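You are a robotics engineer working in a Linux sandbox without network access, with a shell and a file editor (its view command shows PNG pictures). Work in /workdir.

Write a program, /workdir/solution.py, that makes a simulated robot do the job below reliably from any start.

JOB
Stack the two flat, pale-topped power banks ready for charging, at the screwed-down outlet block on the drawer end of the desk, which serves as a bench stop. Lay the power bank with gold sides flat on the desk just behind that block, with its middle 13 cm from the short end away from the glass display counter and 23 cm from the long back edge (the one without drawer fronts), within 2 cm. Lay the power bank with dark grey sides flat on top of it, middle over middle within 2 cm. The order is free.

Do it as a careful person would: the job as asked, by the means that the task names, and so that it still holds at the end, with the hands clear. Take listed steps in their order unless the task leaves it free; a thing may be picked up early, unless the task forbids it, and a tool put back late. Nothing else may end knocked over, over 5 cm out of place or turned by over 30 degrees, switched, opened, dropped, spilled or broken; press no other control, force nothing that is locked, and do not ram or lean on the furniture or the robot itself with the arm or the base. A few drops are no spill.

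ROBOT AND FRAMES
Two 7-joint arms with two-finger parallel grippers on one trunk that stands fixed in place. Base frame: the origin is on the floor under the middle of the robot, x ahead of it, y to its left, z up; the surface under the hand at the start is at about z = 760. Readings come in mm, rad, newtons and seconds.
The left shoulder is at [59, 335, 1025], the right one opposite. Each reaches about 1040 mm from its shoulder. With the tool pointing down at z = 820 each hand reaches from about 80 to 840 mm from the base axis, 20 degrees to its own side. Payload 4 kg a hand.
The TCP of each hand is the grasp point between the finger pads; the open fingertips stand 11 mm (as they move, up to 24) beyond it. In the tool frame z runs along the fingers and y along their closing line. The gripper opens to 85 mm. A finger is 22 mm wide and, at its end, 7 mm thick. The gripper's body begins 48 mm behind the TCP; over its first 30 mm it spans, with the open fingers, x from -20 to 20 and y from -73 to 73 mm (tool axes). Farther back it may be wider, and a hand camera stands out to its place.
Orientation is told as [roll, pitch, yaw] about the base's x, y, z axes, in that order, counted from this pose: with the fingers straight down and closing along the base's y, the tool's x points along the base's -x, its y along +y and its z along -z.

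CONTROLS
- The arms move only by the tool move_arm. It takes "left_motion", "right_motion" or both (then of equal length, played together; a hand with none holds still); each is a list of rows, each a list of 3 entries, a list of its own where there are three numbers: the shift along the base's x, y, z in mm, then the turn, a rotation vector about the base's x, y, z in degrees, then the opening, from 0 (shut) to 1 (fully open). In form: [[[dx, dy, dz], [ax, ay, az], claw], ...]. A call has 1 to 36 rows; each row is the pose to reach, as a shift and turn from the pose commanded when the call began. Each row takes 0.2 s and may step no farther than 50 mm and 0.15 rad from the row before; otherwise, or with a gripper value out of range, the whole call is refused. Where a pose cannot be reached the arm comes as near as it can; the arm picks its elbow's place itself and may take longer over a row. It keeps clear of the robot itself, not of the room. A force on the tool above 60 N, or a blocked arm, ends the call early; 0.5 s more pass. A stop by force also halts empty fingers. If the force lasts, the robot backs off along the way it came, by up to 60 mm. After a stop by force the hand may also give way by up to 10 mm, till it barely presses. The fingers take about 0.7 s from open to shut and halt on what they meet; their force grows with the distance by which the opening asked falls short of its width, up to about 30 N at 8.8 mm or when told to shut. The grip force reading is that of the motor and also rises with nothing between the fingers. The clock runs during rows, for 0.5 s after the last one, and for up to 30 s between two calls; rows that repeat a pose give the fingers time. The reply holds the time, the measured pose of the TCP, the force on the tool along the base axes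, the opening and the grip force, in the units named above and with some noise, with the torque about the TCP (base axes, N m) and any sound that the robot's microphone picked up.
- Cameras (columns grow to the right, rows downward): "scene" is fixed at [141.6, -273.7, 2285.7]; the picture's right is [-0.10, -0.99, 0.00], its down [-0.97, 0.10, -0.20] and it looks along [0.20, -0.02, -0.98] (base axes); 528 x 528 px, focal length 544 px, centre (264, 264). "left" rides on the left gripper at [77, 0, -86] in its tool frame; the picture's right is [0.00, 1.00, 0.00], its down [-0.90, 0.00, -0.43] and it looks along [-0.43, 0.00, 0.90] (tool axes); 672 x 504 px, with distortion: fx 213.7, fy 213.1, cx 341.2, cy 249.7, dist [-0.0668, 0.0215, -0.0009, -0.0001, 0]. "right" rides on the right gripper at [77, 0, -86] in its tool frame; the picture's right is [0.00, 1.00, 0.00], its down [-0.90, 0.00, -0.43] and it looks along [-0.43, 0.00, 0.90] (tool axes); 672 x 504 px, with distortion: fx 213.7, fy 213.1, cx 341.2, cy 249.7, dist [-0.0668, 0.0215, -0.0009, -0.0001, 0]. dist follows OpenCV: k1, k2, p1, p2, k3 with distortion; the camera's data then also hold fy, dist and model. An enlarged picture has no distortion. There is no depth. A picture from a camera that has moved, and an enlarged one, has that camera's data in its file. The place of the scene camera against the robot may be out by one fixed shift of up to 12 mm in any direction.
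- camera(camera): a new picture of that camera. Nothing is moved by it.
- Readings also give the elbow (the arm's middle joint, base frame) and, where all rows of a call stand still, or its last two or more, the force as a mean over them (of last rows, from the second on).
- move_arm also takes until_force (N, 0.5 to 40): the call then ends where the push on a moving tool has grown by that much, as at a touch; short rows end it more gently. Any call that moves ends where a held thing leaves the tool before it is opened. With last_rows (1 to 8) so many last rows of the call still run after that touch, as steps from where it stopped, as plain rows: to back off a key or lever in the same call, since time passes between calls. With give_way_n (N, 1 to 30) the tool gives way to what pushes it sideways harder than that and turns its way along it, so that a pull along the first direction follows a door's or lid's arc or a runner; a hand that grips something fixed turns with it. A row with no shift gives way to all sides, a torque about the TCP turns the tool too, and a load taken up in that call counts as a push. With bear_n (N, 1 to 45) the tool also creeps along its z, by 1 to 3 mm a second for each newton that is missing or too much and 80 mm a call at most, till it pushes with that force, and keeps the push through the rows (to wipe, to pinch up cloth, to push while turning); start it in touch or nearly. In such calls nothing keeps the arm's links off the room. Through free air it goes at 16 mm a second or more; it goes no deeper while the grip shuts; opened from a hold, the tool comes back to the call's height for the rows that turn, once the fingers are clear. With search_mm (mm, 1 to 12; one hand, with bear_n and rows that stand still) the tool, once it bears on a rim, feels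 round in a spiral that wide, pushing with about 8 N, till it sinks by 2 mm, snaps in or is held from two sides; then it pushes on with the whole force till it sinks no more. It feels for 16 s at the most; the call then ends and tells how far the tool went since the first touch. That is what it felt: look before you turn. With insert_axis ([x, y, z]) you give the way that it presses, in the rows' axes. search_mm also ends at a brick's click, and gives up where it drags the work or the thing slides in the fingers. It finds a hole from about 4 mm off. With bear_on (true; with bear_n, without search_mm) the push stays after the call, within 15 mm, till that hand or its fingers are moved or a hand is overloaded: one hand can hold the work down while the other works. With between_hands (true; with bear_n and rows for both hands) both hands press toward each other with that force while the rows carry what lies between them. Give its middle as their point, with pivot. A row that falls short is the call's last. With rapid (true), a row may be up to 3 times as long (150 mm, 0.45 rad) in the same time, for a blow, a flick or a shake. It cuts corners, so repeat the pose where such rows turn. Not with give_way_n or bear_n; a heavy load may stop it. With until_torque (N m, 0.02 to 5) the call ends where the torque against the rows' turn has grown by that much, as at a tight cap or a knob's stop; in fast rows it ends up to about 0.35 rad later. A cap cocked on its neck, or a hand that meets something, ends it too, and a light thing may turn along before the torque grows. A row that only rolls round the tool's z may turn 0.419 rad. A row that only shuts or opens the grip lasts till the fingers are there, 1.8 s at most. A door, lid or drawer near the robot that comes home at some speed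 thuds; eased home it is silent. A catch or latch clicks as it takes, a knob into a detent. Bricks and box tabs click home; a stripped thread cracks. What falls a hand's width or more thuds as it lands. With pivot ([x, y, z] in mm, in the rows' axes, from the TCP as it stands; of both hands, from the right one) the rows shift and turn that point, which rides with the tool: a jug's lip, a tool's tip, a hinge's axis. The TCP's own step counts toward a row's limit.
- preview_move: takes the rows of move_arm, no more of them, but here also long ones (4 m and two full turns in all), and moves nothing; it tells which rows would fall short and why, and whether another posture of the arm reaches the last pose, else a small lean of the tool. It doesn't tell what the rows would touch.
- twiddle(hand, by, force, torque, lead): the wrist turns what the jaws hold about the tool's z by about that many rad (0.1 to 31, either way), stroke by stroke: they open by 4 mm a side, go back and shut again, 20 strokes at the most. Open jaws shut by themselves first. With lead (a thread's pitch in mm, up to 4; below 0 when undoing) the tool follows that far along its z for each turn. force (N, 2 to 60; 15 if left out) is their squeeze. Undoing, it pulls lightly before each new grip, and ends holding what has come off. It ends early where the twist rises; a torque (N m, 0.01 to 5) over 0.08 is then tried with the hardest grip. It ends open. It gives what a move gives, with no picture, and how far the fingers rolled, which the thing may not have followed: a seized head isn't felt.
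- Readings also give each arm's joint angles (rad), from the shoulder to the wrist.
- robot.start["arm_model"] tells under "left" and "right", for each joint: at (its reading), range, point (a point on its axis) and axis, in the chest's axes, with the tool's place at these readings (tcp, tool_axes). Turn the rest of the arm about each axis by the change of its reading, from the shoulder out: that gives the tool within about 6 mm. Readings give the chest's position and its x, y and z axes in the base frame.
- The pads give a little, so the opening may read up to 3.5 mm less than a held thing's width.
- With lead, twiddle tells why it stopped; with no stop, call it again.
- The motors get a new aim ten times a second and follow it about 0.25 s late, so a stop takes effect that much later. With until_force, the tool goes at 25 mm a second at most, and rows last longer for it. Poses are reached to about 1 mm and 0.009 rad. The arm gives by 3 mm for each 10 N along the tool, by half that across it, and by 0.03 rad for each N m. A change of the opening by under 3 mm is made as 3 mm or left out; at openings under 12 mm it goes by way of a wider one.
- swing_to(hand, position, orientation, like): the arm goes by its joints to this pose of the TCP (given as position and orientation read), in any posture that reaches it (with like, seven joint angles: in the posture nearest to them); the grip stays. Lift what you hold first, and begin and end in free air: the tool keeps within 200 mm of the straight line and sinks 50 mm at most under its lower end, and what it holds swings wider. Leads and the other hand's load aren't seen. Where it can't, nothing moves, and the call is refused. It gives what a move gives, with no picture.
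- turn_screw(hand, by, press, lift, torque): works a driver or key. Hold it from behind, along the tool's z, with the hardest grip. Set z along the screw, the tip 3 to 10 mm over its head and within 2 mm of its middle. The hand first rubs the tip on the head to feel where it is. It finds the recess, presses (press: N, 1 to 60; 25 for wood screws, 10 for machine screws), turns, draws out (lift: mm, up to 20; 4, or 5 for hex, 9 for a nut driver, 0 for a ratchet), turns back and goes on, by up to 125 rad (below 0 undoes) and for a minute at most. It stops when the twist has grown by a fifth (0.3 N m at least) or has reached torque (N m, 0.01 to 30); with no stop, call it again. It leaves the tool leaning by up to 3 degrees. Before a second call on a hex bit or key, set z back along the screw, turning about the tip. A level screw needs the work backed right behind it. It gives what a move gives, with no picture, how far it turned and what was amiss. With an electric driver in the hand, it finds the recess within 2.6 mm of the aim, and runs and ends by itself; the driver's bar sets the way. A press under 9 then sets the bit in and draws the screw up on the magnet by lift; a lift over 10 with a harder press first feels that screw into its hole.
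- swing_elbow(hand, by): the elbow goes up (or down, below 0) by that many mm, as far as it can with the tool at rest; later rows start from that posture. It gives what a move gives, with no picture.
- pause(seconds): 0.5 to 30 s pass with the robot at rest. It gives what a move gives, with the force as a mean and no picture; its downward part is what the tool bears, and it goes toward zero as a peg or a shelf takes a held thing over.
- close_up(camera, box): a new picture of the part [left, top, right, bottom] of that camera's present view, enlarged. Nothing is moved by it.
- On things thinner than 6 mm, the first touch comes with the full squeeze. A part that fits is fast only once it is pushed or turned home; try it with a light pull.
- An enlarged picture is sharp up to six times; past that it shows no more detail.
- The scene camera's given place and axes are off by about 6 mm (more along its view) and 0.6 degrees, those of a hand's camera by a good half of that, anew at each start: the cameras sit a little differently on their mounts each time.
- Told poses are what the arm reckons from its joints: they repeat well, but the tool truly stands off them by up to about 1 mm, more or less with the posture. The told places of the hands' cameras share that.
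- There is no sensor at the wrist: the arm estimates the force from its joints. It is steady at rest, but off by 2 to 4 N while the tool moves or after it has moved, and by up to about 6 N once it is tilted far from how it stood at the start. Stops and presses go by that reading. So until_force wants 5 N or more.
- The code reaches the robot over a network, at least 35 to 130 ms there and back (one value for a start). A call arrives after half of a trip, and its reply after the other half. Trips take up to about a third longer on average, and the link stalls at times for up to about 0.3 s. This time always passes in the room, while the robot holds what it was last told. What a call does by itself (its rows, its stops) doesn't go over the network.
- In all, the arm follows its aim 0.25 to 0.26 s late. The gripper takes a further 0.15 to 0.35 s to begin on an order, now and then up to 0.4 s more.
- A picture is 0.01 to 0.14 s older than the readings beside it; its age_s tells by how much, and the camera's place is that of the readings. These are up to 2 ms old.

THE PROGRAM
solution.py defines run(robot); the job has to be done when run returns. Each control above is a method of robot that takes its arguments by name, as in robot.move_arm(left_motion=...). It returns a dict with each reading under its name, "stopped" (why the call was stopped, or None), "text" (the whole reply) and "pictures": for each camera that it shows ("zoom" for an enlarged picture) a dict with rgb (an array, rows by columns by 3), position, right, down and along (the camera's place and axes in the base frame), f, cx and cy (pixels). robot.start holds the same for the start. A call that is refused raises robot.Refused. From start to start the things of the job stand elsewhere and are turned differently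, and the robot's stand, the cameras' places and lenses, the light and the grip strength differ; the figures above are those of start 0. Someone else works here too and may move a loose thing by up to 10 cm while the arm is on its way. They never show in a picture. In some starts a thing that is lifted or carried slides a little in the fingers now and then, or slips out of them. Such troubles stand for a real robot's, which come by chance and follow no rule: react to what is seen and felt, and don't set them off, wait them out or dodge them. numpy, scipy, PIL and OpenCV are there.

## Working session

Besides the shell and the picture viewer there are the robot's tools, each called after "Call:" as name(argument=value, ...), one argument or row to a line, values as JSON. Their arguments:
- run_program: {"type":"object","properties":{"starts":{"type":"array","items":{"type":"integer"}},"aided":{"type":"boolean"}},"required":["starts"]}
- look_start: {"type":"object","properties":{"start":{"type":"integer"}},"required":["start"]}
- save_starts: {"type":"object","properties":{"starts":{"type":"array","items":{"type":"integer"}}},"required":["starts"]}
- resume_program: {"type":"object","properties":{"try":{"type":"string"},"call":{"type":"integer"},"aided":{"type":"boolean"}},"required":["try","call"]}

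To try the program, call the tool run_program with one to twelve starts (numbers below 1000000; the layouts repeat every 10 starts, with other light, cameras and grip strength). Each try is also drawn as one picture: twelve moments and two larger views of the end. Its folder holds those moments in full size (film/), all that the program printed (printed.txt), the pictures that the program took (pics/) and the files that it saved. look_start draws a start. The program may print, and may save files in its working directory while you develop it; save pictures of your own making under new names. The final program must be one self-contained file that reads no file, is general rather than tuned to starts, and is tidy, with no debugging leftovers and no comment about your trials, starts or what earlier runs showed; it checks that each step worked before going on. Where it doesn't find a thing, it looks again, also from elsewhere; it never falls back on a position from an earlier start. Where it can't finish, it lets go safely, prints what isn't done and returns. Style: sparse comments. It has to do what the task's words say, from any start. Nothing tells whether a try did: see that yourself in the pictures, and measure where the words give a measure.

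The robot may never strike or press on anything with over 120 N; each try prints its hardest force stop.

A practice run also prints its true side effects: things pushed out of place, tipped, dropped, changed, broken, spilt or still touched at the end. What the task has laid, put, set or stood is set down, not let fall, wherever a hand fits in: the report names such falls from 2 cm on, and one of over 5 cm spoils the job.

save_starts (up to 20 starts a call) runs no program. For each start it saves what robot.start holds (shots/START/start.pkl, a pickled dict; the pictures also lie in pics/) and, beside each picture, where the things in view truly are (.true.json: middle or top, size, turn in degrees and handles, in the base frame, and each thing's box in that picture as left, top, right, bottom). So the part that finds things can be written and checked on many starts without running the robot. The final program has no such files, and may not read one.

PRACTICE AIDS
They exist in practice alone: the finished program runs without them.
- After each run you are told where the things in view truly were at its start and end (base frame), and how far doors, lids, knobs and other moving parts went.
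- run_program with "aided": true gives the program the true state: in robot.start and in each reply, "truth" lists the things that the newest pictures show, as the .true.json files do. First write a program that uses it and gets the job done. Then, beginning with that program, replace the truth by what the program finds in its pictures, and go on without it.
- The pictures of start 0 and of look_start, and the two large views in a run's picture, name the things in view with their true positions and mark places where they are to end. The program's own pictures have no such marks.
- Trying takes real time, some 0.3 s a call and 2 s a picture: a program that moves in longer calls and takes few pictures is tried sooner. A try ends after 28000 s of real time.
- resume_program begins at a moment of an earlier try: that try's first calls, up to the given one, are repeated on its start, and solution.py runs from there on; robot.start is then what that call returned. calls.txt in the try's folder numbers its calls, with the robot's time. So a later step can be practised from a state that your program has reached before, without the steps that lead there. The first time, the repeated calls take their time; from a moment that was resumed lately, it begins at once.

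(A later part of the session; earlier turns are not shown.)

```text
truly, at the end (base frame, mm): power bank middle [564.0, 195.0, 766.0], turned 91.0 degrees; desk's far strip top [478.0, -346.0, 760.0], turned 90.0 degrees; power bank middle [564.0, 196.0, 780.0], turned 91.0 degrees; heating plate plug middle [654.0, 150.0, 800.0], turned 90.0 degrees; heating plate cord middle [695.0, 28.0, 770.0]; charging tester plug middle [653.0, 242.0, 800.0], turned 90.0 degrees; heating plate dial middle [712.0, -199.0, 814.0], turned to 0.0 degrees (shut 0.0, open 210.0); lid middle [855.0, 32.0, 868.0], turned 80.0 degrees; charging tester cord middle [768.0, 147.0, 771.0]; wireless charging tester middle [783.0, -68.0, 766.0], turned 91.0 degrees; insulating tape middle [401.0, -297.0, 769.0], turned 90.0 degrees; heating plate power button middle [753.0, -200.0, 806.0], slid to -0.0 (shut 0.0, open 2.0); alcohol bottle middle [855.0, 32.0, 816.0], turned 80.0 degrees; alcohol dispenser middle [874.0, 112.0, 806.0], turned 90.0 degrees; heating plate middle [697.0, -289.0, 817.0], turned 88.0 degrees; parts box lid middle [746.0, -582.0, 785.0], turned to -0.0 degrees (shut 0.0, open 115.0)
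truly, parts that move: heating plate dial turns from 0 (shut) to 210 (open) degrees: 0 at the start, 0 to 0 on the way, 0 at the end; heating plate power button slides from 0 (shut) to 2 (open) mm: -0 at the start, -0 to -0 on the way, -0 at the end; parts box lid turns from 0 (shut) to 115 (open) degrees: -0 at the start, -0 to -0 on the way, -0 at the end
, 0, [760.0, 774.0])}
     found {'grey': ([421.1, -89.8], 73.1, 'raised -4.6 tilt 2.0 q 1.00')}
  #56 t=84.8 move l [420.2, -91.9, 830.5] yaw 73 F[-0.1, 1.6, -0.2] o=85.2 g=0.1  
  #57 camera {'gold': ([564.0, 195.0, 766.0], 91.0, 0, [760.0, 773.0]), 'grey': ([421.0, -92.0, 767.0], 73.0, 0, [760.0, 774.0])}
     found {'grey': ([421.1, -89.6], 73.1, 'raised -3.7 tilt 1.3 q 1.00')}
  #58 t=86.5 move l [420.2, -91.5, 830.4] yaw 73 F[-0.2, 1.4, -0.4] o=76.3 g=0.0  
  #59 t=87.3 move l [421.1, -92.5, 809.8] yaw 73 F[0.0, 0.9, -0.8] o=76.3 g=0.0  
  #60 t=91.6 move l [421.1, -92.8, 774.0] yaw 73 F[-2.2, 2.3, 1.8] o=76.3 g=0.3 stopped in row 17 (left hand): the force on the tool changed by as much as  
  #61 t=92.4 move l [421.2, -92.1, 781.2] yaw 73 F[-0.2, 1.6, 0.7] o=76.3 g=0.1  
  #62 t=94.6 move l [421.2, -92.3, 781.3] yaw 73 F[0.3, 1.0, 0.8] o=53.5 g=42.2  
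  #63 camera {'gold': ([564.0, 195.0, 766.0], 91.0, 0, [760.0, 773.0]), 'grey': ([422.0, -92.0, 767.0], 73.0, 0, [760.0, 774.0])}
  #64 t=96.0 move l [421.5, -91.8, 808.0] yaw 73 F[-1.9, 0.6, -1.9] o=53.5 g=42.3  
  #65 camera {'gold': ([564.0, 195.0, 766.0], 91.0, 0, [760.0, 773.0]), 'grey': ([422.0, -91.0, 794.0], 73.0, 0, [787.0, 801.0])}
  #66 t=99.1 move l [555.6, 80.6, 807.9] yaw 90 F[0.0, 1.0, -0.7] o=53.5 g=42.0  
  #67 camera {'gold': ([564.0, 195.0, 766.0], 91.0, 0, [760.0, 773.0]), 'grey': ([556.0, 81.0, 794.0], 91.0, 0, [787.0, 801.0])}
  #68 t=101.4 move l [563.3, 195.4, 809.3] yaw 91 F[0.5, 1.1, -2.1] o=53.5 g=42.2  
  #69 camera {'gold': ([564.0, 195.0, 766.0], 91.0, 0, [760.0, 773.0]), 'grey': ([564.0, 196.0, 795.0], 91.0, 0, [787.0, 802.0])}
  #70 t=104.1 move l [564.0, 195.1, 794.6] yaw 91 F[-0.7, 0.6, 0.1] o=53.5 g=42.6 stopped in row 9 (left hand): the force on the tool changed by as much as w 
set down True 0.3000000000000682
  #71 t=105.4 move l [563.8, 195.1, 794.6] yaw 91 F[-0.8, 0.8, 0.0] o=59.5 g=0.0  
  #72 t=107.6 move l [563.6, 195.2, 838.4] yaw 91 F[-0.4, 1.7, -0.5] o=60.0 g=0.0  
  #73 t=108.6 move l [563.5, 195.7, 905.2] yaw 91 F[-0.4, 1.1, -0.8] o=60.0 g=0.0  
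  #74 camera {'gold': ([564.0, 195.0, 766.0], 91.0, 0, [760.0, 773.0]), 'grey': ([564.0, 196.0, 780.0], 91.0, 0, [773.0, 787.0])}
  #75 t=112.8 move l [530.1, 23.8, 1010.5] yaw 0 F[0.5, 0.5, -0.6] o=60.0 g=0.1  
  #76 camera {'gold': ([564.0, 195.0, 766.0], 91.0, 0, [760.0, 773.0]), 'grey': ([564.0, 196.0, 780.0], 91.0, 0, [773.0, 787.0])}
     found {'grey': ([563.0, 194.5], 90.4, 'raised 14.6 tilt 0.9 q 0.97')}

start 3: the program ran to its end; ended at 81 s after 58 calls; force stops 0; side effects: none; picture: runs/003_start3/film.png
truly, at the start (base frame, mm): power bank middle [416.0, 37.0, 766.0], turned 120.0 degrees; desk's far strip top [461.0, -353.0, 760.0], turned 90.0 degrees; power bank middle [382.0, -147.0, 767.0], turned 70.0 degrees; charging tester plug middle [641.0, 233.0, 800.0], turned 90.0 degrees; heating plate plug middle [641.0, 141.0, 800.0], turned 90.0 degrees; heating plate dial middle [696.0, -208.0, 814.0], turned to 0.0 degrees (shut 0.0, open 210.0); insulating tape middle [379.0, -303.0, 769.0], turned 90.0 degrees; heating plate middle [681.0, -298.0, 817.0], turned 88.0 degrees; heating plate power button middle [737.0, -210.0, 806.0], slid to -0.0 (shut 0.0, open 2.0); charging tester cord middle [755.0, 138.0, 771.0]; heating plate cord middle [681.0, 19.0, 770.0]; wireless charging tester middle [768.0, -78.0, 766.0], turned 91.0 degrees; steel dish middle [836.0, 252.0, 770.0], turned 90.0 degrees; lid middle [841.0, 22.0, 868.0], turned 80.0 degrees; tube of frame glue middle [802.0, -424.0, 770.0], turned 78.0 degrees; alcohol dispenser middle [861.0, 102.0, 806.0], turned 90.0 degrees
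truly, at the end (base frame, mm): power bank middle [550.0, 187.0, 766.0], turned 89.0 degrees; desk's far strip top [461.0, -353.0, 760.0], turned 90.0 degrees; power bank middle [552.0, 186.0, 780.0], turned 90.0 degrees; heating plate plug middle [641.0, 141.0, 800.0], turned 90.0 degrees; heating plate cord middle [681.0, 19.0, 770.0]; charging tester plug middle [641.0, 233.0, 800.0], turned 90.0 degrees; heating plate dial middle [696.0, -208.0, 814.0], turned to 0.0 degrees (shut 0.0, open 210.0); lid middle [841.0, 22.0, 868.0], turned 80.0 degrees; insulating tape middle [379.0, -303.0, 769.0], turned 90.0 degrees; charging tester cord middle [755.0, 138.0, 771.0]; wireless charging tester middle [768.0, -78.0, 766.0], turned 91.0 degrees; heating plate power button middle [737.0, -210.0, 806.0], slid to -0.0 (shut 0.0, open 2.0); alcohol bottle middle [841.0, 22.0, 816.0], turned 80.0 degrees; alcohol dispenser middle [861.0, 102.0, 806.0], turned 90.0 degrees; parts box lid middle [727.0, -591.0, 785.0], turned to -0.0 degrees (shut 0.0, open 115.0); heating plate middle [681.0, -298.0, 817.0], turned 88.0 degrees
truly, parts that move: heating plate dial turns from 0 (shut) to 210 (open) degrees: 0 at the start, 0 to 0 on the way, 0 at the end; heating plate power button slides from 0 (shut) to 2 (open) mm: -0 at the start, -0 to -0 on the way, -0 at the end; parts box lid turns from 0 (shut) to 115 (open) degrees: -0 at the start, -0 to -0 on the way, -0 at the end
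0, [760.0, 774.0])}
     found {'grey': ([382.8, -147.3], 69.6, 'raised -2.8 tilt 3.4 q 1.00')}
  #38 t=55.4 move l [383.4, -149.1, 830.2] yaw 69 F[0.3, 0.2, 0.9] o=85.3 g=0.0  
  #39 camera {'gold': ([550.0, 187.0, 766.0], 89.0, 0, [760.0, 773.0]), 'grey': ([382.0, -147.0, 767.0], 70.0, 0, [760.0, 774.0])}
     found {'grey': ([382.5, -146.5], 69.7, 'raised -3.0 tilt 1.6 q 1.00')}
  #40 t=56.9 move l [383.3, -148.7, 829.9] yaw 69 F[0.0, 0.4, 0.4] o=76.4 g=0.1  
  #41 t=57.7 move l [381.9, -148.3, 810.4] yaw 70 F[0.3, 1.5, 1.1] o=76.4 g=0.0  
  #42 t=62.0 move l [382.3, -148.4, 774.0] yaw 70 F[-0.1, 2.0, 2.9] o=76.4 g=0.4 stopped in row 17 (left hand): the force on the tool changed by as much as  
  #43 t=62.7 move l [381.6, -147.7, 781.1] yaw 70 F[0.4, 1.1, -0.6] o=76.4 g=0.1  
  #44 t=64.6 move l [381.5, -148.3, 781.3] yaw 70 F[0.4, 0.7, -0.4] o=53.5 g=21.9  
  #45 camera {'gold': ([550.0, 187.0, 766.0], 89.0, 0, [760.0, 773.0]), 'grey': ([382.0, -147.0, 767.0], 70.0, 0, [760.0, 774.0])}
  #46 t=65.9 move l [381.7, -147.7, 807.7] yaw 70 F[1.1, 0.8, -1.2] o=53.5 g=22.0  
  #47 camera {'gold': ([550.0, 187.0, 766.0], 89.0, 0, [760.0, 773.0]), 'grey': ([382.0, -147.0, 793.0], 70.0, 0, [786.0, 801.0])}
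  #48 t=69.3 move l [541.9, 68.9, 808.2] yaw 90 F[-0.3, -0.3, -1.2] o=53.5 g=22.2  
  #49 camera {'gold': ([550.0, 187.0, 766.0], 89.0, 0, [760.0, 773.0]), 'grey': ([542.0, 70.0, 794.0], 89.0, 0, [787.0, 801.0])}
  #50 t=71.6 move l [551.2, 185.0, 808.8] yaw 89 F[0.3, -1.1, -1.1] o=53.5 g=21.6  
  #51 camera {'gold': ([550.0, 187.0, 766.0], 89.0, 0, [760.0, 773.0]), 'grey': ([551.0, 186.0, 794.0], 89.0, 0, [787.0, 802.0])}
  #52 t=74.1 move l [551.8, 184.6, 794.6] yaw 90 F[0.5, 0.0, 1.3] o=53.5 g=21.9 stopped in row 9 (left hand): the force on the tool changed by as much as w 
set down True 0.3000000000000682
  #53 t=75.3 move l [551.0, 184.6, 795.0] yaw 90 F[1.2, -0.2, 0.1] o=60.1 g=0.0  
  #54 t=76.7 move l [550.8, 184.2, 840.0] yaw 90 F[0.2, 1.1, -1.5] o=60.5 g=0.1  
  #55 t=77.6 move l [551.3, 185.2, 904.8] yaw 90 F[0.7, 0.5, -0.7] o=60.1 g=0.0  
  #56 camera {'gold': ([550.0, 187.0, 766.0], 89.0, 0, [760.0, 773.0]), 'grey': ([552.0, 186.0, 780.0], 90.0, 0, [773.0, 787.0])}
  #57 t=80.9 move l [515.3, 15.1, 1009.2] yaw -1 F[0.4, 1.9, -0.8] o=60.1 g=0.1  
  #58 camera {'gold': ([550.0, 187.0, 766.0], 89.0, 0, [760.0, 773.0]), 'grey': ([552.0, 186.0, 780.0], 90.0, 0, [773.0, 787.0])}
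     found {'grey': ([552.3, 185.1], 89.7, 'raised 12.0 tilt 1.7 q 1.00')}

start 4: the program ran to its end; ended at 97 s after 68 calls; force stops 0; side effects: none; picture: runs/003_start4/film.png
truly, at the start (base frame, mm): power bank middle [465.0, 69.0, 766.0], turned 127.0 degrees; desk's far strip top [449.0, -324.0, 760.0], turned 97.0 degrees; power bank middle [459.0, -105.0, 767.0], turned 77.0 degrees; charging tester plug middle [558.0, 279.0, 800.0], turned 97.0 degrees; heating plate plug middle [569.0, 188.0, 800.0], turned 97.0 degrees; charging tester cord middle [683.0, 198.0, 771.0]; steel dish middle [749.0, 321.0, 770.0], turned 97.0 degrees; heating plate cord middle [623.0, 72.0, 770.0]; lid middle [781.0, 93.0, 868.0], turned 87.0 degrees; alcohol dispenser middle [792.0, 175.0, 806.0], turned 97.0 degrees; insulating tape middle [475.0, -271.0, 769.0], turned 97.0 degrees; alcohol bottle middle [781.0, 93.0, 816.0], turned 87.0 degrees; heating plate dial middle [665.0, -152.0, 814.0], turned to 0.0 degrees (shut 0.0, open 210.0); repaired phone middle [856.0, 311.0, 764.0], turned 95.0 degrees; yellow job label middle [852.0, 363.0, 769.0], turned -175.0 degrees; heating plate power button middle [706.0, -149.0, 806.0], slid to -0.0 (shut 0.0, open 2.0)
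truly, at the end (base frame, mm): power bank middle [474.0, 223.0, 766.0], turned 96.0 degrees; desk's far strip top [449.0, -324.0, 760.0], turned 97.0 degrees; power bank middle [474.0, 223.0, 780.0], turned 97.0 degrees; heating plate plug middle [569.0, 188.0, 800.0], turned 97.0 degrees; heating plate cord middle [623.0, 72.0, 770.0]; charging tester plug middle [558.0, 279.0, 800.0], turned 97.0 degrees; heating plate dial middle [665.0, -152.0, 814.0], turned to 0.0 degrees (shut 0.0, open 210.0); lid middle [781.0, 93.0, 868.0], turned 87.0 degrees; charging tester cord middle [683.0, 198.0, 771.0]; wireless charging tester middle [721.0, -14.0, 766.0], turned 98.0 degrees; heating plate power button middle [706.0, -149.0, 806.0], slid to -0.0 (shut 0.0, open 2.0); alcohol bottle middle [781.0, 93.0, 816.0], turned 87.0 degrees; insulating tape middle [475.0, -271.0, 769.0], turned 97.0 degrees; alcohol dispenser middle [792.0, 175.0, 806.0], turned 97.0 degrees; heating plate middle [660.0, -243.0, 817.0], turned 95.0 degrees; parts box lid middle [741.0, -529.0, 785.0], turned to -0.0 degrees (shut 0.0, open 115.0)
truly, parts that move: heating plate dial turns from 0 (shut) to 210 (open) degrees: 0 at the start, 0 to 0 on the way, 0 at the end; heating plate power button slides from 0 (shut) to 2 (open) mm: -0 at the start, -0 to -0 on the way, -0 at the end; parts box lid turns from 0 (shut) to 115 (open) degrees: -0 at the start, -0 to -0 on the way, -0 at the end
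4.0])}
     found {'grey': ([459.1, -104.8], 76.3, 'raised -5.3 tilt 2.1 q 1.00')}
  #48 t=71.3 move l [459.4, -104.6, 831.0] yaw 76 F[0.9, -0.9, 0.9] o=85.2 g=0.0  
  #49 camera {'gold': ([474.0, 223.0, 766.0], 96.0, 0, [760.0, 773.0]), 'grey': ([459.0, -105.0, 767.0], 77.0, 0, [760.0, 774.0])}
     found {'grey': ([459.4, -104.4], 76.3, 'raised -5.0 tilt 2.2 q 1.00')}
  #50 t=72.9 move l [459.3, -104.4, 831.0] yaw 76 F[0.9, -0.7, 0.0] o=76.5 g=0.0  
  #51 t=73.7 move l [458.1, -106.8, 809.9] yaw 76 F[1.2, -1.7, 1.8] o=76.5 g=0.0  
  #52 t=78.1 move l [458.6, -107.7, 774.7] yaw 76 F[-0.2, -1.2, 2.2] o=76.5 g=0.1 stopped in row 17 (left hand): the force on the tool changed by as much as  
  #53 t=78.9 move l [457.8, -106.6, 781.6] yaw 76 F[1.5, -1.1, -0.7] o=76.5 g=0.0  
  #54 t=81.0 move l [457.9, -106.8, 781.7] yaw 76 F[1.3, -1.3, -0.8] o=54.0 g=26.3  
  #55 camera {'gold': ([474.0, 223.0, 766.0], 96.0, 0, [760.0, 773.0]), 'grey': ([458.0, -105.0, 767.0], 77.0, 0, [760.0, 774.0])}
  #56 t=82.3 move l [458.3, -107.3, 809.1] yaw 76 F[0.3, -1.1, -1.7] o=54.0 g=26.2  
  #57 camera {'gold': ([474.0, 223.0, 766.0], 96.0, 0, [760.0, 773.0]), 'grey': ([459.0, -106.0, 794.0], 77.0, 1, [787.0, 802.0])}
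  #58 t=85.2 move l [478.9, 105.5, 807.6] yaw 97 F[0.8, -2.5, -0.3] o=54.0 g=26.8  
  #59 camera {'gold': ([474.0, 223.0, 766.0], 96.0, 0, [760.0, 773.0]), 'grey': ([479.0, 108.0, 793.0], 97.0, 1, [785.0, 800.0])}
  #60 t=87.5 move l [474.4, 220.7, 809.3] yaw 96 F[0.9, -1.4, -0.6] o=54.0 g=26.5  
  #61 camera {'gold': ([474.0, 223.0, 766.0], 96.0, 0, [760.0, 773.0]), 'grey': ([474.0, 223.0, 794.0], 97.0, 0, [787.0, 802.0])}
  #62 t=90.1 move l [474.4, 221.0, 794.5] yaw 96 F[1.0, -1.8, 1.2] o=54.0 g=27.0 stopped in row 9 (left hand): the force on the tool changed by as much as w 
set down True -0.20000000000004547
  #63 t=91.5 move l [474.3, 221.1, 794.4] yaw 96 F[0.8, -1.8, 1.4] o=60.0 g=0.1  
  #64 t=92.8 move l [474.7, 221.3, 840.4] yaw 96 F[-0.6, -1.5, -0.4] o=60.0 g=0.1  
  #65 t=93.8 move l [474.5, 220.9, 904.7] yaw 96 F[0.3, -1.4, 0.5] o=60.0 g=0.0  
  #66 camera {'gold': ([474.0, 223.0, 766.0], 96.0, 0, [760.0, 773.0]), 'grey': ([474.0, 223.0, 780.0], 97.0, 0, [773.0, 787.0])}
  #67 t=97.2 move l [458.9, 48.2, 1009.3] yaw 6 F[-0.1, -0.8, 0.0] o=60.0 g=0.0  
  #68 camera {'gold': ([474.0, 223.0, 766.0], 96.0, 0, [760.0, 773.0]), 'grey': ([474.0, 223.0, 780.0], 97.0, 0, [773.0, 787.0])}
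     found {'grey': ([475.1, 221.2], 96.5, 'raised 11.5 tilt 0.5 q 1.00')}

start 5: the program ran to its end; ended at 84 s after 57 calls; force stops 0; side effects: none; picture: runs/003_start5/film.png
truly, at the start (base frame, mm): power bank middle [440.0, -35.0, 766.0], turned 122.0 degrees; desk's far strip top [439.0, -391.0, 760.0], turned 92.0 degrees; power bank middle [436.0, -192.0, 767.0], turned 72.0 degrees; charging tester plug middle [602.0, 200.0, 800.0], turned 92.0 degrees; heating plate plug middle [604.0, 108.0, 800.0], turned 92.0 degrees; charging tester cord middle [719.0, 108.0, 771.0]; insulating tape middle [454.0, -341.0, 769.0], turned 92.0 degrees; heating plate cord middle [648.0, -12.0, 770.0]; heating plate dial middle [670.0, -239.0, 814.0], turned to 0.0 degrees (shut 0.0, open 210.0); heating plate middle [657.0, -329.0, 817.0], turned 90.0 degrees; lid middle [808.0, -5.0, 868.0], turned 82.0 degrees; heating plate power button middle [711.0, -240.0, 806.0], slid to -0.0 (shut 0.0, open 2.0); steel dish middle [796.0, 225.0, 770.0], turned 92.0 degrees; alcohol dispenser middle [825.0, 75.0, 806.0], turned 92.0 degrees; alcohol bottle middle [808.0, -5.0, 816.0], turned 82.0 degrees; wireless charging tester middle [738.0, -107.0, 766.0], turned 93.0 degrees
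truly, at the end (base frame, mm): power bank middle [512.0, 150.0, 766.0], turned 91.0 degrees; desk's far strip top [439.0, -391.0, 760.0], turned 92.0 degrees; power bank middle [512.0, 150.0, 780.0], turned 92.0 degrees; heating plate plug middle [604.0, 108.0, 800.0], turned 92.0 degrees; heating plate cord middle [648.0, -12.0, 770.0]; charging tester plug middle [602.0, 200.0, 800.0], turned 92.0 degrees; insulating tape middle [454.0, -341.0, 769.0], turned 92.0 degrees; heating plate dial middle [670.0, -239.0, 814.0], turned to 0.0 degrees (shut 0.0, open 210.0); lid middle [808.0, -5.0, 868.0], turned 82.0 degrees; charging tester cord middle [719.0, 108.0, 771.0]; wireless charging tester middle [738.0, -107.0, 766.0], turned 93.0 degrees; heating plate power button middle [711.0, -240.0, 806.0], slid to -0.0 (shut 0.0, open 2.0); alcohol bottle middle [808.0, -5.0, 816.0], turned 82.0 degrees; alcohol dispenser middle [825.0, 75.0, 806.0], turned 92.0 degrees; parts box lid middle [712.0, -621.0, 785.0], turned to -0.0 degrees (shut 0.0, open 115.0); pack of thermal pads middle [718.0, -602.0, 771.0]
truly, parts that move: heating plate dial turns from 0 (shut) to 210 (open) degrees: 0 at the start, 0 to 0 on the way, 0 at the end; heating plate power button slides from 0 (shut) to 2 (open) mm: -0 at the start, -0 to -0 on the way, -0 at the end; parts box lid turns from 0 (shut) to 115 (open) degrees: -0 at the start, -0 to -0 on the way, -0 at the end
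[760.0, 774.0])}
     found {'grey': ([435.9, -191.2], 71.7, 'raised -4.3 tilt 1.8 q 1.00')}
  #37 t=56.6 move l [436.2, -192.2, 829.9] yaw 71 F[0.0, -1.5, -2.0] o=85.1 g=0.0  
  #38 camera {'gold': ([512.0, 150.0, 766.0], 91.0, 0, [760.0, 773.0]), 'grey': ([436.0, -192.0, 767.0], 72.0, 0, [760.0, 774.0])}
     found {'grey': ([436.1, -191.1], 71.8, 'raised -3.6 tilt 1.8 q 1.00')}
  #39 t=58.3 move l [435.7, -192.1, 830.7] yaw 72 F[0.0, -2.9, -0.6] o=75.9 g=0.1  
  #40 t=59.2 move l [435.4, -193.2, 809.3] yaw 72 F[-0.5, -3.7, -0.7] o=75.9 g=0.1  
  #41 t=63.4 move l [436.0, -193.4, 774.1] yaw 72 F[1.8, -0.9, 0.6] o=76.6 g=0.4 stopped in row 16 (left hand): the force on the tool changed by as much as  
  #42 t=64.2 move l [435.3, -192.9, 780.6] yaw 72 F[-0.2, -3.0, -0.2] o=75.9 g=0.1  
  #43 t=66.3 move l [435.3, -192.9, 780.7] yaw 72 F[-1.1, -2.8, 0.4] o=53.5 g=34.6  
  #44 camera {'gold': ([512.0, 150.0, 766.0], 91.0, 0, [760.0, 773.0]), 'grey': ([436.0, -192.0, 767.0], 72.0, 0, [760.0, 774.0])}
  #45 t=67.7 move l [435.6, -193.6, 808.3] yaw 72 F[-1.1, -2.2, -2.2] o=53.5 g=33.9  
  #46 camera {'gold': ([512.0, 150.0, 766.0], 91.0, 0, [760.0, 773.0]), 'grey': ([436.0, -193.0, 795.0], 72.0, 0, [787.0, 802.0])}
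  #47 t=70.8 move l [507.0, 33.9, 807.3] yaw 92 F[0.4, -2.0, -1.9] o=53.5 g=35.1  
  #48 camera {'gold': ([512.0, 150.0, 766.0], 91.0, 0, [760.0, 773.0]), 'grey': ([507.0, 35.0, 794.0], 92.0, 0, [787.0, 801.0])}
  #49 t=73.3 move l [511.6, 148.8, 808.0] yaw 92 F[1.4, -0.7, -0.6] o=53.5 g=35.5  
  #50 camera {'gold': ([512.0, 150.0, 766.0], 91.0, 0, [760.0, 773.0]), 'grey': ([512.0, 150.0, 794.0], 92.0, 0, [787.0, 801.0])}
  #51 t=75.9 move l [512.4, 149.0, 793.7] yaw 92 F[-1.0, -1.4, 0.0] o=53.5 g=34.1 stopped in row 9 (left hand): the force on the tool changed by as much as w 
set down True 0.0
  #52 t=77.8 move l [511.7, 148.6, 793.7] yaw 92 F[-0.6, -2.6, -0.7] o=60.1 g=0.0  
  #53 t=79.2 move l [512.0, 148.3, 838.8] yaw 92 F[1.1, -2.1, -0.7] o=60.1 g=0.2  
  #54 t=80.2 move l [511.6, 148.6, 904.9] yaw 92 F[0.6, -1.5, -1.6] o=60.1 g=0.1  
  #55 camera {'gold': ([512.0, 150.0, 766.0], 91.0, 0, [760.0, 773.0]), 'grey': ([512.0, 150.0, 780.0], 92.0, 0, [773.0, 787.0])}
  #56 t=83.5 move l [484.3, -20.6, 1010.0] yaw 2 F[1.9, -2.2, -0.1] o=60.1 g=0.0  
  #57 camera {'gold': ([512.0, 150.0, 766.0], 91.0, 0, [760.0, 773.0]), 'grey': ([512.0, 150.0, 780.0], 92.0, 0, [773.0, 787.0])}
     found {'grey': ([510.8, 148.5], 91.5, 'raised 13.1 tilt 0.8 q 1.00')}

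start 6: the program ran to its end; ended at 123 s after 84 calls; force stops 0; side effects: power bank doesn't lie flat; picture: runs/003_start6/film.png
truly, at the start (base frame, mm): power bank middle [402.0, -37.0, 766.0], turned 115.0 degrees; desk's far strip top [358.0, -413.0, 760.0], turned 85.0 degrees; power bank middle [423.0, -228.0, 767.0], turned 65.0 degrees; heating plate dial middle [606.0, -291.0, 814.0], turned to 0.0 degrees (shut 0.0, open 210.0); heating plate power button middle [647.0, -297.0, 806.0], slid to -0.0 (shut 0.0, open 2.0); heating plate middle [582.0, -379.0, 817.0], turned 83.0 degrees; insulating tape middle [387.0, -366.0, 769.0], turned 85.0 degrees; wireless charging tester middle [691.0, -168.0, 766.0], turned 86.0 degrees; charging tester plug middle [594.0, 153.0, 800.0], turned 85.0 degrees; plastic opening pick middle [784.0, -361.0, 764.0], turned -17.0 degrees; heating plate plug middle [585.0, 61.0, 800.0], turned 85.0 degrees; tube of frame glue middle [691.0, -516.0, 770.0], turned 73.0 degrees; heating plate cord middle [613.0, -64.0, 770.0]; lid middle [772.0, -76.0, 868.0], turned 75.0 degrees; plastic opening pick middle [831.0, -367.0, 764.0], turned 23.0 degrees; blue silicone mat middle [842.0, -394.0, 761.0], turned 83.0 degrees
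truly, at the end (base frame, mm): power bank middle [501.0, 116.0, 766.0], turned 84.0 degrees; desk's far strip top [358.0, -413.0, 760.0], turned 85.0 degrees; power bank middle [508.0, 32.0, 775.0], turned 85.0 degrees; heating plate plug middle [585.0, 61.0, 800.0], turned 85.0 degrees; heating plate cord middle [613.0, -64.0, 770.0]; insulating tape middle [387.0, -366.0, 769.0], turned 85.0 degrees; charging tester plug middle [594.0, 153.0, 800.0], turned 85.0 degrees; heating plate dial middle [606.0, -291.0, 814.0], turned to 0.0 degrees (shut 0.0, open 210.0); parts box lid middle [600.0, -676.0, 785.0], turned to -0.0 degrees (shut 0.0, open 115.0); heating plate middle [582.0, -379.0, 817.0], turned 83.0 degrees; lid middle [772.0, -76.0, 868.0], turned 75.0 degrees; pack of thermal pads middle [609.0, -657.0, 771.0]; charging tester cord middle [698.0, 47.0, 771.0]; wireless charging tester middle [691.0, -168.0, 766.0], turned 86.0 degrees; yellowed parts box middle [600.0, -676.0, 771.0], turned 80.0 degrees; heating plate power button middle [647.0, -297.0, 806.0], slid to -0.0 (shut 0.0, open 2.0)
truly, parts that move: heating plate dial turns from 0 (shut) to 210 (open) degrees: 0 at the start, 0 to 0 on the way, 0 at the end; heating plate power button slides from 0 (shut) to 2 (open) mm: -0 at the start, -0 to -0 on the way, -0 at the end; parts box lid turns from 0 (shut) to 115 (open) degrees: -0 at the start, -0 to -0 on the way, -0 at the end
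1.0, 0.0, 0.0] o=85.1 g=0.1  
  #66 camera {'gold': ([501.0, 115.0, 766.0], 84.0, 0, [760.0, 773.0]), 'grey': ([477.0, -26.0, 767.0], 82.0, 0, [760.0, 774.0])}
     found {'grey': ([477.6, -23.4], 80.8, 'raised -6.0 tilt 1.0 q 1.00')}
  #67 t=101.5 move l [478.9, -24.2, 830.1] yaw 81 F[0.7, 0.4, -0.4] o=76.6 g=0.0  
  #68 t=102.3 move l [476.7, -23.7, 810.9] yaw 81 F[0.0, -1.0, -0.5] o=76.6 g=0.0  
  #69 t=106.7 move l [477.3, -23.8, 773.8] yaw 81 F[-0.3, 0.2, 1.5] o=76.6 g=0.1 stopped in row 17 (left hand): the force on the tool changed by as much as  
  #70 t=107.5 move l [477.2, -23.6, 780.6] yaw 81 F[0.0, -1.0, -0.9] o=76.6 g=0.1  
  #71 t=109.7 move l [477.2, -23.8, 780.9] yaw 81 F[0.0, 0.7, -0.4] o=54.1 g=44.6  
  #72 camera {'gold': ([501.0, 115.0, 766.0], 84.0, 0, [760.0, 773.0]), 'grey': ([477.0, -26.0, 767.0], 82.0, 0, [760.0, 774.0])}
  #73 t=111.1 move l [477.0, -23.1, 807.7] yaw 81 F[0.5, -0.6, -1.1] o=54.1 g=44.3  
  #74 camera {'gold': ([501.0, 115.0, 766.0], 84.0, 0, [760.0, 773.0]), 'grey': ([477.0, -26.0, 794.0], 82.0, 0, [787.0, 802.0])}
  #75 t=112.3 move l [451.3, -20.5, 808.5] yaw 81 F[-0.1, -0.4, -1.3] o=54.1 g=44.6  
  #76 t=113.3 move l [483.3, -1.8, 807.3] yaw 84 F[0.8, -1.0, -1.8] o=54.1 g=44.2  
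  #77 camera {'gold': ([501.0, 115.0, 766.0], 84.0, 0, [760.0, 773.0]), 'grey': ([483.0, -4.0, 793.0], 85.0, 0, [786.0, 801.0])}
  #78 t=115.9 move l [494.6, 61.9, 811.6] yaw 84 F[1.0, 0.2, 1.8] o=0.0 g=32.9 stopped in row 5 (left hand): the held thing left the tool; the commanded p 
Looking again: the left hand did not get to its place (stopped in row 5 (left hand): the held thing left the tool; the commanded pose is now the measured one).
  #79 t=116.8 move l [494.5, 61.3, 830.6] yaw 84 F[0.6, -0.7, -0.7] o=0.0 g=33.6 stopped in row 2 (left hand): the held thing left the tool; the commanded p 
  #80 t=118.0 move l [494.6, 61.1, 905.5] yaw 84 F[0.1, -0.2, 0.3] o=0.0 g=33.5  
  #81 t=121.3 move l [447.9, -51.3, 1009.1] yaw -6 F[0.0, -0.1, 0.5] o=0.0 g=33.5  
  #82 camera {'gold': ([501.0, 116.0, 766.0], 84.0, 0, [760.0, 773.0]), 'grey': ([508.0, 32.0, 775.0], 85.0, 9, [760.0, 790.0])}
     found {'grey': ([509.4, 29.7], 83.9, 'raised 6.3 tilt 7.4 q 1.00')}
  #83 t=123.0 move l [447.0, -52.7, 1010.5] yaw -6 F[0.2, 0.4, 0.2] o=0.0 g=33.6  
  #84 camera {'gold': ([501.0, 116.0, 766.0], 84.0, 0, [760.0, 773.0]), 'grey': ([508.0, 32.0, 775.0], 85.0, 9, [760.0, 790.0])}
     found {'grey': ([510.7, 30.4], 84.9, 'raised 3.9 tilt 10.5 q 1.00')}

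start 7: the program ran to its end; ended at 107 s after 76 calls; force stops 0; side effects: none; picture: runs/003_start7/film.png
truly, at the start (base frame, mm): power bank middle [470.0, 10.0, 766.0], turned 124.0 degrees; desk's far strip top [480.0, -359.0, 760.0], turned 94.0 degrees; power bank middle [462.0, -144.0, 767.0], turned 74.0 degrees; heating plate dial middle [705.0, -199.0, 814.0], turned to 0.0 degrees (shut 0.0, open 210.0); heating plate middle [695.0, -290.0, 817.0], turned 92.0 degrees; heating plate plug middle [627.0, 145.0, 800.0], turned 94.0 degrees; charging tester plug middle [621.0, 237.0, 800.0], turned 94.0 degrees; insulating tape middle [420.0, -313.0, 769.0], turned 94.0 degrees; heating plate power button middle [746.0, -198.0, 806.0], slid to -0.0 (shut 0.0, open 2.0); heating plate cord middle [675.0, 27.0, 770.0]; charging tester cord middle [741.0, 150.0, 771.0]; tube of frame glue middle [825.0, -407.0, 770.0], turned 82.0 degrees; wireless charging tester middle [768.0, -64.0, 766.0], turned 95.0 degrees; lid middle [834.0, 40.0, 868.0], turned 84.0 degrees; plastic opening pick middle [892.0, -239.0, 764.0], turned -8.0 degrees; pack of thermal pads middle [767.0, -560.0, 771.0]
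truly, at the end (base frame, mm): power bank middle [533.0, 185.0, 766.0], turned 94.0 degrees; desk's far strip top [480.0, -359.0, 760.0], turned 94.0 degrees; power bank middle [535.0, 186.0, 780.0], turned 93.0 degrees; heating plate plug middle [627.0, 145.0, 800.0], turned 94.0 degrees; heating plate cord middle [675.0, 27.0, 770.0]; charging tester plug middle [621.0, 237.0, 800.0], turned 94.0 degrees; heating plate dial middle [705.0, -199.0, 814.0], turned to 0.0 degrees (shut 0.0, open 210.0); insulating tape middle [420.0, -313.0, 769.0], turned 94.0 degrees; lid middle [834.0, 40.0, 868.0], turned 84.0 degrees; charging tester cord middle [741.0, 150.0, 771.0]; wireless charging tester middle [768.0, -64.0, 766.0], turned 95.0 degrees; heating plate power button middle [746.0, -198.0, 806.0], slid to -0.0 (shut 0.0, open 2.0); alcohol bottle middle [834.0, 40.0, 816.0], turned 84.0 degrees; alcohol dispenser middle [849.0, 121.0, 806.0], turned 94.0 degrees; heating plate middle [695.0, -290.0, 817.0], turned 92.0 degrees; parts box lid middle [761.0, -580.0, 785.0], turned to -0.0 degrees (shut 0.0, open 115.0)
truly, parts that move: heating plate dial turns from 0 (shut) to 210 (open) degrees: 0 at the start, 0 to 0 on the way, 0 at the end; heating plate power button slides from 0 (shut) to 2 (open) mm: -0 at the start, -0 to -0 on the way, -0 at the end; parts box lid turns from 0 (shut) to 115 (open) degrees: -0 at the start, -0 to -0 on the way, -0 at the end

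     found {'grey': ([462.7, -143.3], 72.7, 'raised -4.7 tilt 1.7 q 1.00')}
  #56 t=80.0 move l [462.7, -145.4, 830.6] yaw 73 F[1.9, -0.5, 0.4] o=84.8 g=0.1  
  #57 camera {'gold': ([533.0, 185.0, 766.0], 94.0, 0, [760.0, 773.0]), 'grey': ([462.0, -144.0, 767.0], 73.0, 0, [760.0, 774.0])}
     found {'grey': ([462.8, -142.6], 72.6, 'raised -3.7 tilt 1.5 q 1.00')}
  #58 t=81.7 move l [462.5, -145.1, 830.3] yaw 73 F[1.8, -0.3, -0.3] o=75.9 g=0.1  
  #59 t=82.6 move l [462.2, -144.7, 809.6] yaw 73 F[0.3, -1.7, -4.1] o=75.9 g=0.0  
  #60 t=86.9 move l [462.7, -144.6, 774.1] yaw 73 F[-0.4, -0.2, -1.6] o=75.9 g=0.3 stopped in row 17 (left hand): the force on the tool changed by as much as  
  #61 t=87.7 move l [462.1, -144.8, 781.4] yaw 73 F[1.2, -0.4, -2.3] o=75.9 g=0.1  
  #62 t=90.1 move l [462.3, -144.7, 781.4] yaw 73 F[1.0, -0.2, -1.2] o=53.5 g=41.2  
  #63 camera {'gold': ([533.0, 185.0, 766.0], 94.0, 0, [760.0, 773.0]), 'grey': ([462.0, -144.0, 767.0], 73.0, 0, [760.0, 774.0])}
  #64 t=91.4 move l [462.3, -144.0, 808.5] yaw 73 F[1.0, -0.6, -2.9] o=53.5 g=41.7  
  #65 camera {'gold': ([533.0, 185.0, 766.0], 94.0, 0, [760.0, 773.0]), 'grey': ([462.0, -144.0, 794.0], 73.0, 0, [787.0, 801.0])}
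  #66 t=94.5 move l [533.4, 70.4, 808.5] yaw 93 F[0.2, -0.4, -4.9] o=53.5 g=41.3  
  #67 camera {'gold': ([533.0, 185.0, 766.0], 94.0, 0, [760.0, 773.0]), 'grey': ([533.0, 71.0, 794.0], 93.0, 0, [786.0, 801.0])}
  #68 t=96.8 move l [534.1, 184.9, 808.1] yaw 93 F[1.8, -1.1, -3.1] o=53.5 g=41.4  
  #69 camera {'gold': ([533.0, 185.0, 766.0], 94.0, 0, [760.0, 773.0]), 'grey': ([534.0, 185.0, 794.0], 93.0, 0, [787.0, 801.0])}
  #70 t=99.2 move l [534.5, 185.1, 794.5] yaw 93 F[1.3, -1.3, -2.3] o=53.5 g=40.9 stopped in row 8 (left hand): the force on the tool changed by as much as w 
set down True 0.10000000000002274
  #71 t=100.6 move l [534.2, 185.1, 794.5] yaw 93 F[-0.1, -1.2, -2.2] o=60.1 g=0.0  
  #72 t=102.0 move l [534.3, 186.0, 839.9] yaw 94 F[2.0, -0.5, -2.7] o=60.1 g=0.0  
  #73 t=103.0 move l [534.3, 185.6, 904.2] yaw 94 F[1.7, -0.1, -3.0] o=60.1 g=0.0  
  #74 camera {'gold': ([533.0, 185.0, 766.0], 94.0, 0, [760.0, 773.0]), 'grey': ([535.0, 186.0, 780.0], 93.0, 0, [773.0, 787.0])}
  #75 t=106.4 move l [508.7, 11.8, 1010.5] yaw 3 F[0.9, -0.2, -0.5] o=60.1 g=0.1  
  #76 camera {'gold': ([533.0, 185.0, 766.0], 94.0, 0, [760.0, 773.0]), 'grey': ([535.0, 186.0, 780.0], 93.0, 0, [773.0, 787.0])}
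     found {'grey': ([536.5, 186.0], 93.2, 'raised 9.7 tilt 2.1 q 1.00')}

start 8: the program ran to its end; ended at 152 s after 105 calls; force stops 0; side effects: none; picture: runs/003_start8/film.png
truly, at the start (base frame, mm): power bank middle [340.0, -75.0, 766.0], turned 118.0 degrees; desk's far strip top [419.0, -438.0, 760.0], turned 88.0 degrees; power bank middle [349.0, -223.0, 767.0], turned 68.0 degrees; heating plate middle [640.0, -392.0, 817.0], turned 86.0 degrees; heating plate dial middle [660.0, -303.0, 814.0], turned to 0.0 degrees (shut 0.0, open 210.0); heating plate power button middle [701.0, -306.0, 806.0], slid to -0.0 (shut 0.0, open 2.0); heating plate plug middle [620.0, 48.0, 800.0], turned 88.0 degrees; charging tester plug middle [624.0, 140.0, 800.0], turned 88.0 degrees; tube of frame glue middle [756.0, -523.0, 770.0], turned 76.0 degrees; insulating tape middle [315.0, -383.0, 769.0], turned 88.0 degrees; pack of thermal pads middle [682.0, -668.0, 771.0]; parts box lid middle [674.0, -687.0, 785.0], turned to -0.0 degrees (shut 0.0, open 115.0); plastic opening pick middle [841.0, -363.0, 764.0], turned -14.0 degrees; wireless charging tester middle [738.0, -176.0, 766.0], turned 89.0 degrees; heating plate cord middle [655.0, -75.0, 770.0]; yellowed parts box middle [673.0, -687.0, 771.0], turned 83.0 degrees
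truly, at the end (base frame, mm): power bank middle [532.0, 96.0, 766.0], turned 89.0 degrees; desk's far strip top [419.0, -438.0, 760.0], turned 88.0 degrees; power bank middle [417.0, -141.0, 767.0], turned 78.0 degrees; heating plate cord middle [655.0, -75.0, 770.0]; heating plate plug middle [620.0, 48.0, 800.0], turned 88.0 degrees; heating plate dial middle [660.0, -303.0, 814.0], turned to 0.0 degrees (shut 0.0, open 210.0); wireless charging tester middle [738.0, -176.0, 766.0], turned 89.0 degrees; charging tester plug middle [624.0, 140.0, 800.0], turned 88.0 degrees; insulating tape middle [315.0, -383.0, 769.0], turned 88.0 degrees; heating plate power button middle [701.0, -306.0, 806.0], slid to -0.0 (shut 0.0, open 2.0); charging tester cord middle [734.0, 40.0, 771.0]; heating plate middle [640.0, -392.0, 817.0], turned 86.0 degrees; alcohol bottle middle [815.0, -79.0, 816.0], turned 78.0 degrees; lid middle [815.0, -79.0, 868.0], turned 78.0 degrees; parts box lid middle [674.0, -687.0, 785.0], turned to -0.0 degrees (shut 0.0, open 115.0); alcohol dispenser middle [838.0, 0.0, 806.0], turned 88.0 degrees
truly, parts that move: heating plate dial turns from 0 (shut) to 210 (open) degrees: 0 at the start, 0 to 0 on the way, 0 at the end; heating plate power button slides from 0 (shut) to 2 (open) mm: -0 at the start, -0 to -0 on the way, -0 at the end; parts box lid turns from 0 (shut) to 115 (open) degrees: -0 at the start, -0 to -0 on the way, -0 at the end
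again: the left hand did not get to its place (stopped in row 3 (left hand): the held thing left the tool; the commanded pose is now the measured one).
  #88 t=129.0 move l [348.3, -222.0, 852.8] yaw 68 F[-0.3, 0.5, 0.2] o=0.0 g=24.1  
  #89 t=130.0 move l [349.0, -221.7, 906.1] yaw 68 F[0.3, 0.4, 0.9] o=0.0 g=24.1  
  #90 t=132.6 move l [489.1, -72.3, 1009.1] yaw -3 F[-0.2, -0.1, 1.0] o=0.0 g=24.0  
  #91 camera {'gold': ([532.0, 96.0, 766.0], 89.0, 0, [760.0, 773.0]), 'grey': ([350.0, -224.0, 767.0], 68.0, 0, [760.0, 774.0])}
     found {'grey': ([349.7, -225.7], 68.3, 'raised -4.9 tilt 1.7 q 1.00'), 'gold': ([532.6, 95.5], 88.0, 'raised -3.0 tilt 2.1 q 1.00')}
  #92 t=135.2 move l [489.1, -72.3, 1009.2] yaw -3 F[-0.5, -0.3, 0.9] o=84.8 g=0.0  
  #93 t=137.8 move l [350.2, -225.6, 905.0] yaw 68 F[-0.2, -0.2, 0.0] o=84.8 g=0.1  
  #94 camera {'gold': ([532.0, 96.0, 766.0], 89.0, 0, [760.0, 773.0]), 'grey': ([350.0, -224.0, 767.0], 68.0, 0, [760.0, 774.0])}
     found {'grey': ([349.6, -223.0], 68.1, 'raised -5.9 tilt 1.8 q 1.00')}
  #95 t=139.2 move l [349.3, -223.1, 829.7] yaw 68 F[0.3, 1.6, 0.6] o=84.8 g=0.0  
  #96 camera {'gold': ([532.0, 96.0, 766.0], 89.0, 0, [760.0, 773.0]), 'grey': ([350.0, -224.0, 767.0], 68.0, 0, [760.0, 774.0])}
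     found {'grey': ([349.8, -222.2], 68.2, 'raised -5.1 tilt 1.6 q 1.00')}
  #97 t=140.7 move l [349.6, -223.0, 830.6] yaw 68 F[0.6, 1.7, 0.8] o=76.0 g=0.1  
  #98 t=141.5 move l [349.2, -222.5, 810.0] yaw 68 F[0.3, 1.0, 0.7] o=76.0 g=0.1  
  #99 t=145.8 move l [349.4, -222.7, 773.9] yaw 68 F[-1.0, 0.2, 1.6] o=76.0 g=0.3 stopped in row 17 (left hand): the force on the tool changed by as much as  
  #100 t=146.6 move l [349.3, -222.2, 780.7] yaw 68 F[0.3, 0.4, 0.1] o=76.0 g=0.1  
  #101 t=148.7 move l [349.4, -222.4, 781.2] yaw 68 F[0.0, 0.3, 0.5] o=53.5 g=37.0  
  #102 camera {'gold': ([532.0, 96.0, 766.0], 89.0, 0, [760.0, 773.0]), 'grey': ([349.0, -224.0, 767.0], 69.0, 0, [760.0, 774.0])}
  #103 t=149.9 move l [349.6, -222.2, 807.8] yaw 68 F[-1.0, 0.6, -1.7] o=53.5 g=36.6  
  #104 camera {'gold': ([532.0, 96.0, 766.0], 89.0, 0, [760.0, 773.0]), 'grey': ([349.0, -224.0, 794.0], 69.0, 0, [786.0, 801.0])}
  #105 t=152.3 move l [446.5, -105.2, 808.1] yaw 79 F[-0.4, 1.0, 0.6] o=19.2 g=2.4 stopped in row 9 (left hand): the held thing left the tool; the commanded p 
Looking again: the left hand did not get to its place (stopped in row 9 (left hand): the held thing left the tool; the commanded pose is now the measured one).

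start 9: the program ran to its end; ended at 126 s after 85 calls; force stops 0; side effects: none; picture: runs/003_start9/film.png
truly, at the start (base frame, mm): power bank middle [460.0, 12.0, 766.0], turned 123.0 degrees; desk's far strip top [417.0, -347.0, 760.0], turned 93.0 degrees; power bank middle [480.0, -141.0, 767.0], turned 73.0 degrees; charging tester plug middle [563.0, 248.0, 800.0], turned 93.0 degrees; heating plate dial middle [644.0, -189.0, 814.0], turned to 0.0 degrees (shut 0.0, open 210.0); heating plate middle [633.0, -279.0, 817.0], turned 91.0 degrees; heating plate power button middle [685.0, -188.0, 806.0], slid to -0.0 (shut 0.0, open 2.0); heating plate plug middle [569.0, 157.0, 800.0], turned 93.0 degrees; insulating tape middle [436.0, -296.0, 769.0], turned 93.0 degrees; charging tester cord middle [683.0, 160.0, 771.0]; steel dish middle [757.0, 279.0, 770.0], turned 93.0 degrees; wireless charging tester middle [708.0, -54.0, 766.0], turned 94.0 degrees; tube of frame glue middle [762.0, -398.0, 770.0], turned 81.0 degrees; plastic opening pick middle [830.0, -230.0, 764.0], turned -8.0 degrees; heating plate cord middle [616.0, 38.0, 770.0]; alcohol dispenser middle [791.0, 130.0, 806.0], turned 93.0 degrees
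truly, at the end (base frame, mm): power bank middle [421.0, 104.0, 766.0], turned 99.0 degrees; desk's far strip top [417.0, -347.0, 760.0], turned 93.0 degrees; power bank middle [480.0, -141.0, 767.0], turned 73.0 degrees; heating plate plug middle [569.0, 157.0, 800.0], turned 93.0 degrees; charging tester plug middle [563.0, 248.0, 800.0], turned 93.0 degrees; heating plate cord middle [616.0, 38.0, 770.0]; charging tester cord middle [683.0, 160.0, 771.0]; wireless charging tester middle [708.0, -54.0, 766.0], turned 94.0 degrees; lid middle [775.0, 49.0, 868.0], turned 83.0 degrees; insulating tape middle [436.0, -296.0, 769.0], turned 93.0 degrees; alcohol bottle middle [775.0, 49.0, 816.0], turned 83.0 degrees; heating plate dial middle [644.0, -189.0, 814.0], turned to 0.0 degrees (shut 0.0, open 210.0); alcohol dispenser middle [791.0, 130.0, 806.0], turned 93.0 degrees; parts box lid middle [697.0, -569.0, 785.0], turned to -0.0 degrees (shut 0.0, open 115.0); steel dish middle [757.0, 279.0, 770.0], turned 93.0 degrees; heating plate power button middle [685.0, -188.0, 806.0], slid to -0.0 (shut 0.0, open 2.0)
truly, parts that move: heating plate dial turns from 0 (shut) to 210 (open) degrees: 0 at the start, 0 to 0 on the way, 0 at the end; heating plate power button slides from 0 (shut) to 2 (open) mm: -0 at the start, -0 to -0 on the way, -0 at the end; parts box lid turns from 0 (shut) to 115 (open) degrees: -0 at the start, -0 to -0 on the way, -0 at the end
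-141.0, 767.0], 73.0, 0, [760.0, 774.0])}
     found {'gold': ([422.2, 67.5], 104.3, 'raised 4.3 tilt 3.5 q 1.00')}
  #68 t=102.3 move l [421.7, 68.3, 830.0] yaw 105 F[-0.7, -1.4, 0.9] o=85.1 g=0.0  
  #69 camera {'gold': ([420.0, 68.0, 766.0], 105.0, 0, [760.0, 773.0]), 'grey': ([480.0, -141.0, 767.0], 73.0, 0, [760.0, 774.0])}
     found {'gold': ([422.2, 66.8], 103.9, 'raised 5.5 tilt 1.8 q 1.00')}
  #70 t=103.8 move l [421.9, 68.4, 829.8] yaw 105 F[0.6, -0.5, 1.1] o=72.4 g=0.0  
  #71 t=104.6 move l [422.2, 67.2, 809.7] yaw 104 F[0.4, -0.7, 1.5] o=72.4 g=0.0  
  #72 t=108.5 move l [422.5, 67.2, 775.6] yaw 104 F[-0.3, 0.7, 0.6] o=72.4 g=0.2 stopped in row 16 (left hand): the force on the tool changed by as much as  
  #73 t=109.3 move l [422.0, 67.3, 782.2] yaw 104 F[0.1, 0.4, 1.6] o=72.4 g=0.0  
  #74 t=111.3 move l [421.8, 66.9, 782.5] yaw 104 F[-0.2, 1.0, 1.9] o=49.9 g=40.5  
  #75 camera {'gold': ([422.0, 68.0, 767.0], 104.0, 0, [760.0, 773.0]), 'grey': ([480.0, -141.0, 767.0], 73.0, 0, [760.0, 774.0])}
  #76 t=112.5 move l [421.8, 66.8, 809.7] yaw 104 F[-0.5, -0.2, -0.8] o=49.9 g=40.6  
  #77 camera {'gold': ([422.0, 68.0, 793.0], 104.0, 0, [786.0, 800.0]), 'grey': ([480.0, -141.0, 767.0], 73.0, 0, [760.0, 774.0])}
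  #78 t=114.0 move l [429.0, 151.7, 809.6] yaw 97 F[-1.2, -0.7, 1.4] o=11.2 g=2.1 stopped in row 5 (left hand): the held thing left the tool; the commanded p 
Looking again: the left hand did not get to its place (stopped in row 5 (left hand): the held thing left the tool; the commanded pose is now the measured one).
  #79 t=115.4 move l [428.7, 151.7, 854.9] yaw 97 F[-0.2, -0.4, 0.9] o=0.0 g=32.8  
  #80 t=116.5 move l [429.2, 152.1, 904.9] yaw 97 F[1.1, -1.1, -0.3] o=0.0 g=33.2  
  #81 t=119.6 move l [447.8, 26.9, 1009.4] yaw 3 F[0.0, 0.6, 0.3] o=0.0 g=32.7  
  #82 camera {'gold': ([421.0, 104.0, 766.0], 99.0, 0, [760.0, 773.0]), 'grey': ([480.0, -141.0, 767.0], 73.0, 0, [760.0, 774.0])}
     found {'gold': ([421.3, 102.1], 99.1, 'raised 4.5 tilt 4.7 q 1.00'), 'grey': ([478.2, -142.8], 73.0, 'raised 5.7 tilt 0.6 q 1.00')}
  #83 t=122.4 move l [448.1, 27.3, 1009.7] yaw 3 F[0.6, 0.4, 0.0] o=85.1 g=0.0  
  #84 t=125.6 move l [421.5, 102.4, 905.5] yaw 99 F[-0.6, 0.6, 1.3] o=85.1 g=0.1  
  #85 camera {'gold': ([421.0, 104.0, 766.0], 99.0, 0, [760.0, 773.0]), 'grey': ([480.0, -141.0, 767.0], 73.0, 0, [760.0, 774.0])}
     found {'grey': ([424.6, 104.7], 98.3, 'raised -2.7 tilt 19.7 q 0.77')}
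Looking again: the gold bank is not where it was.
```

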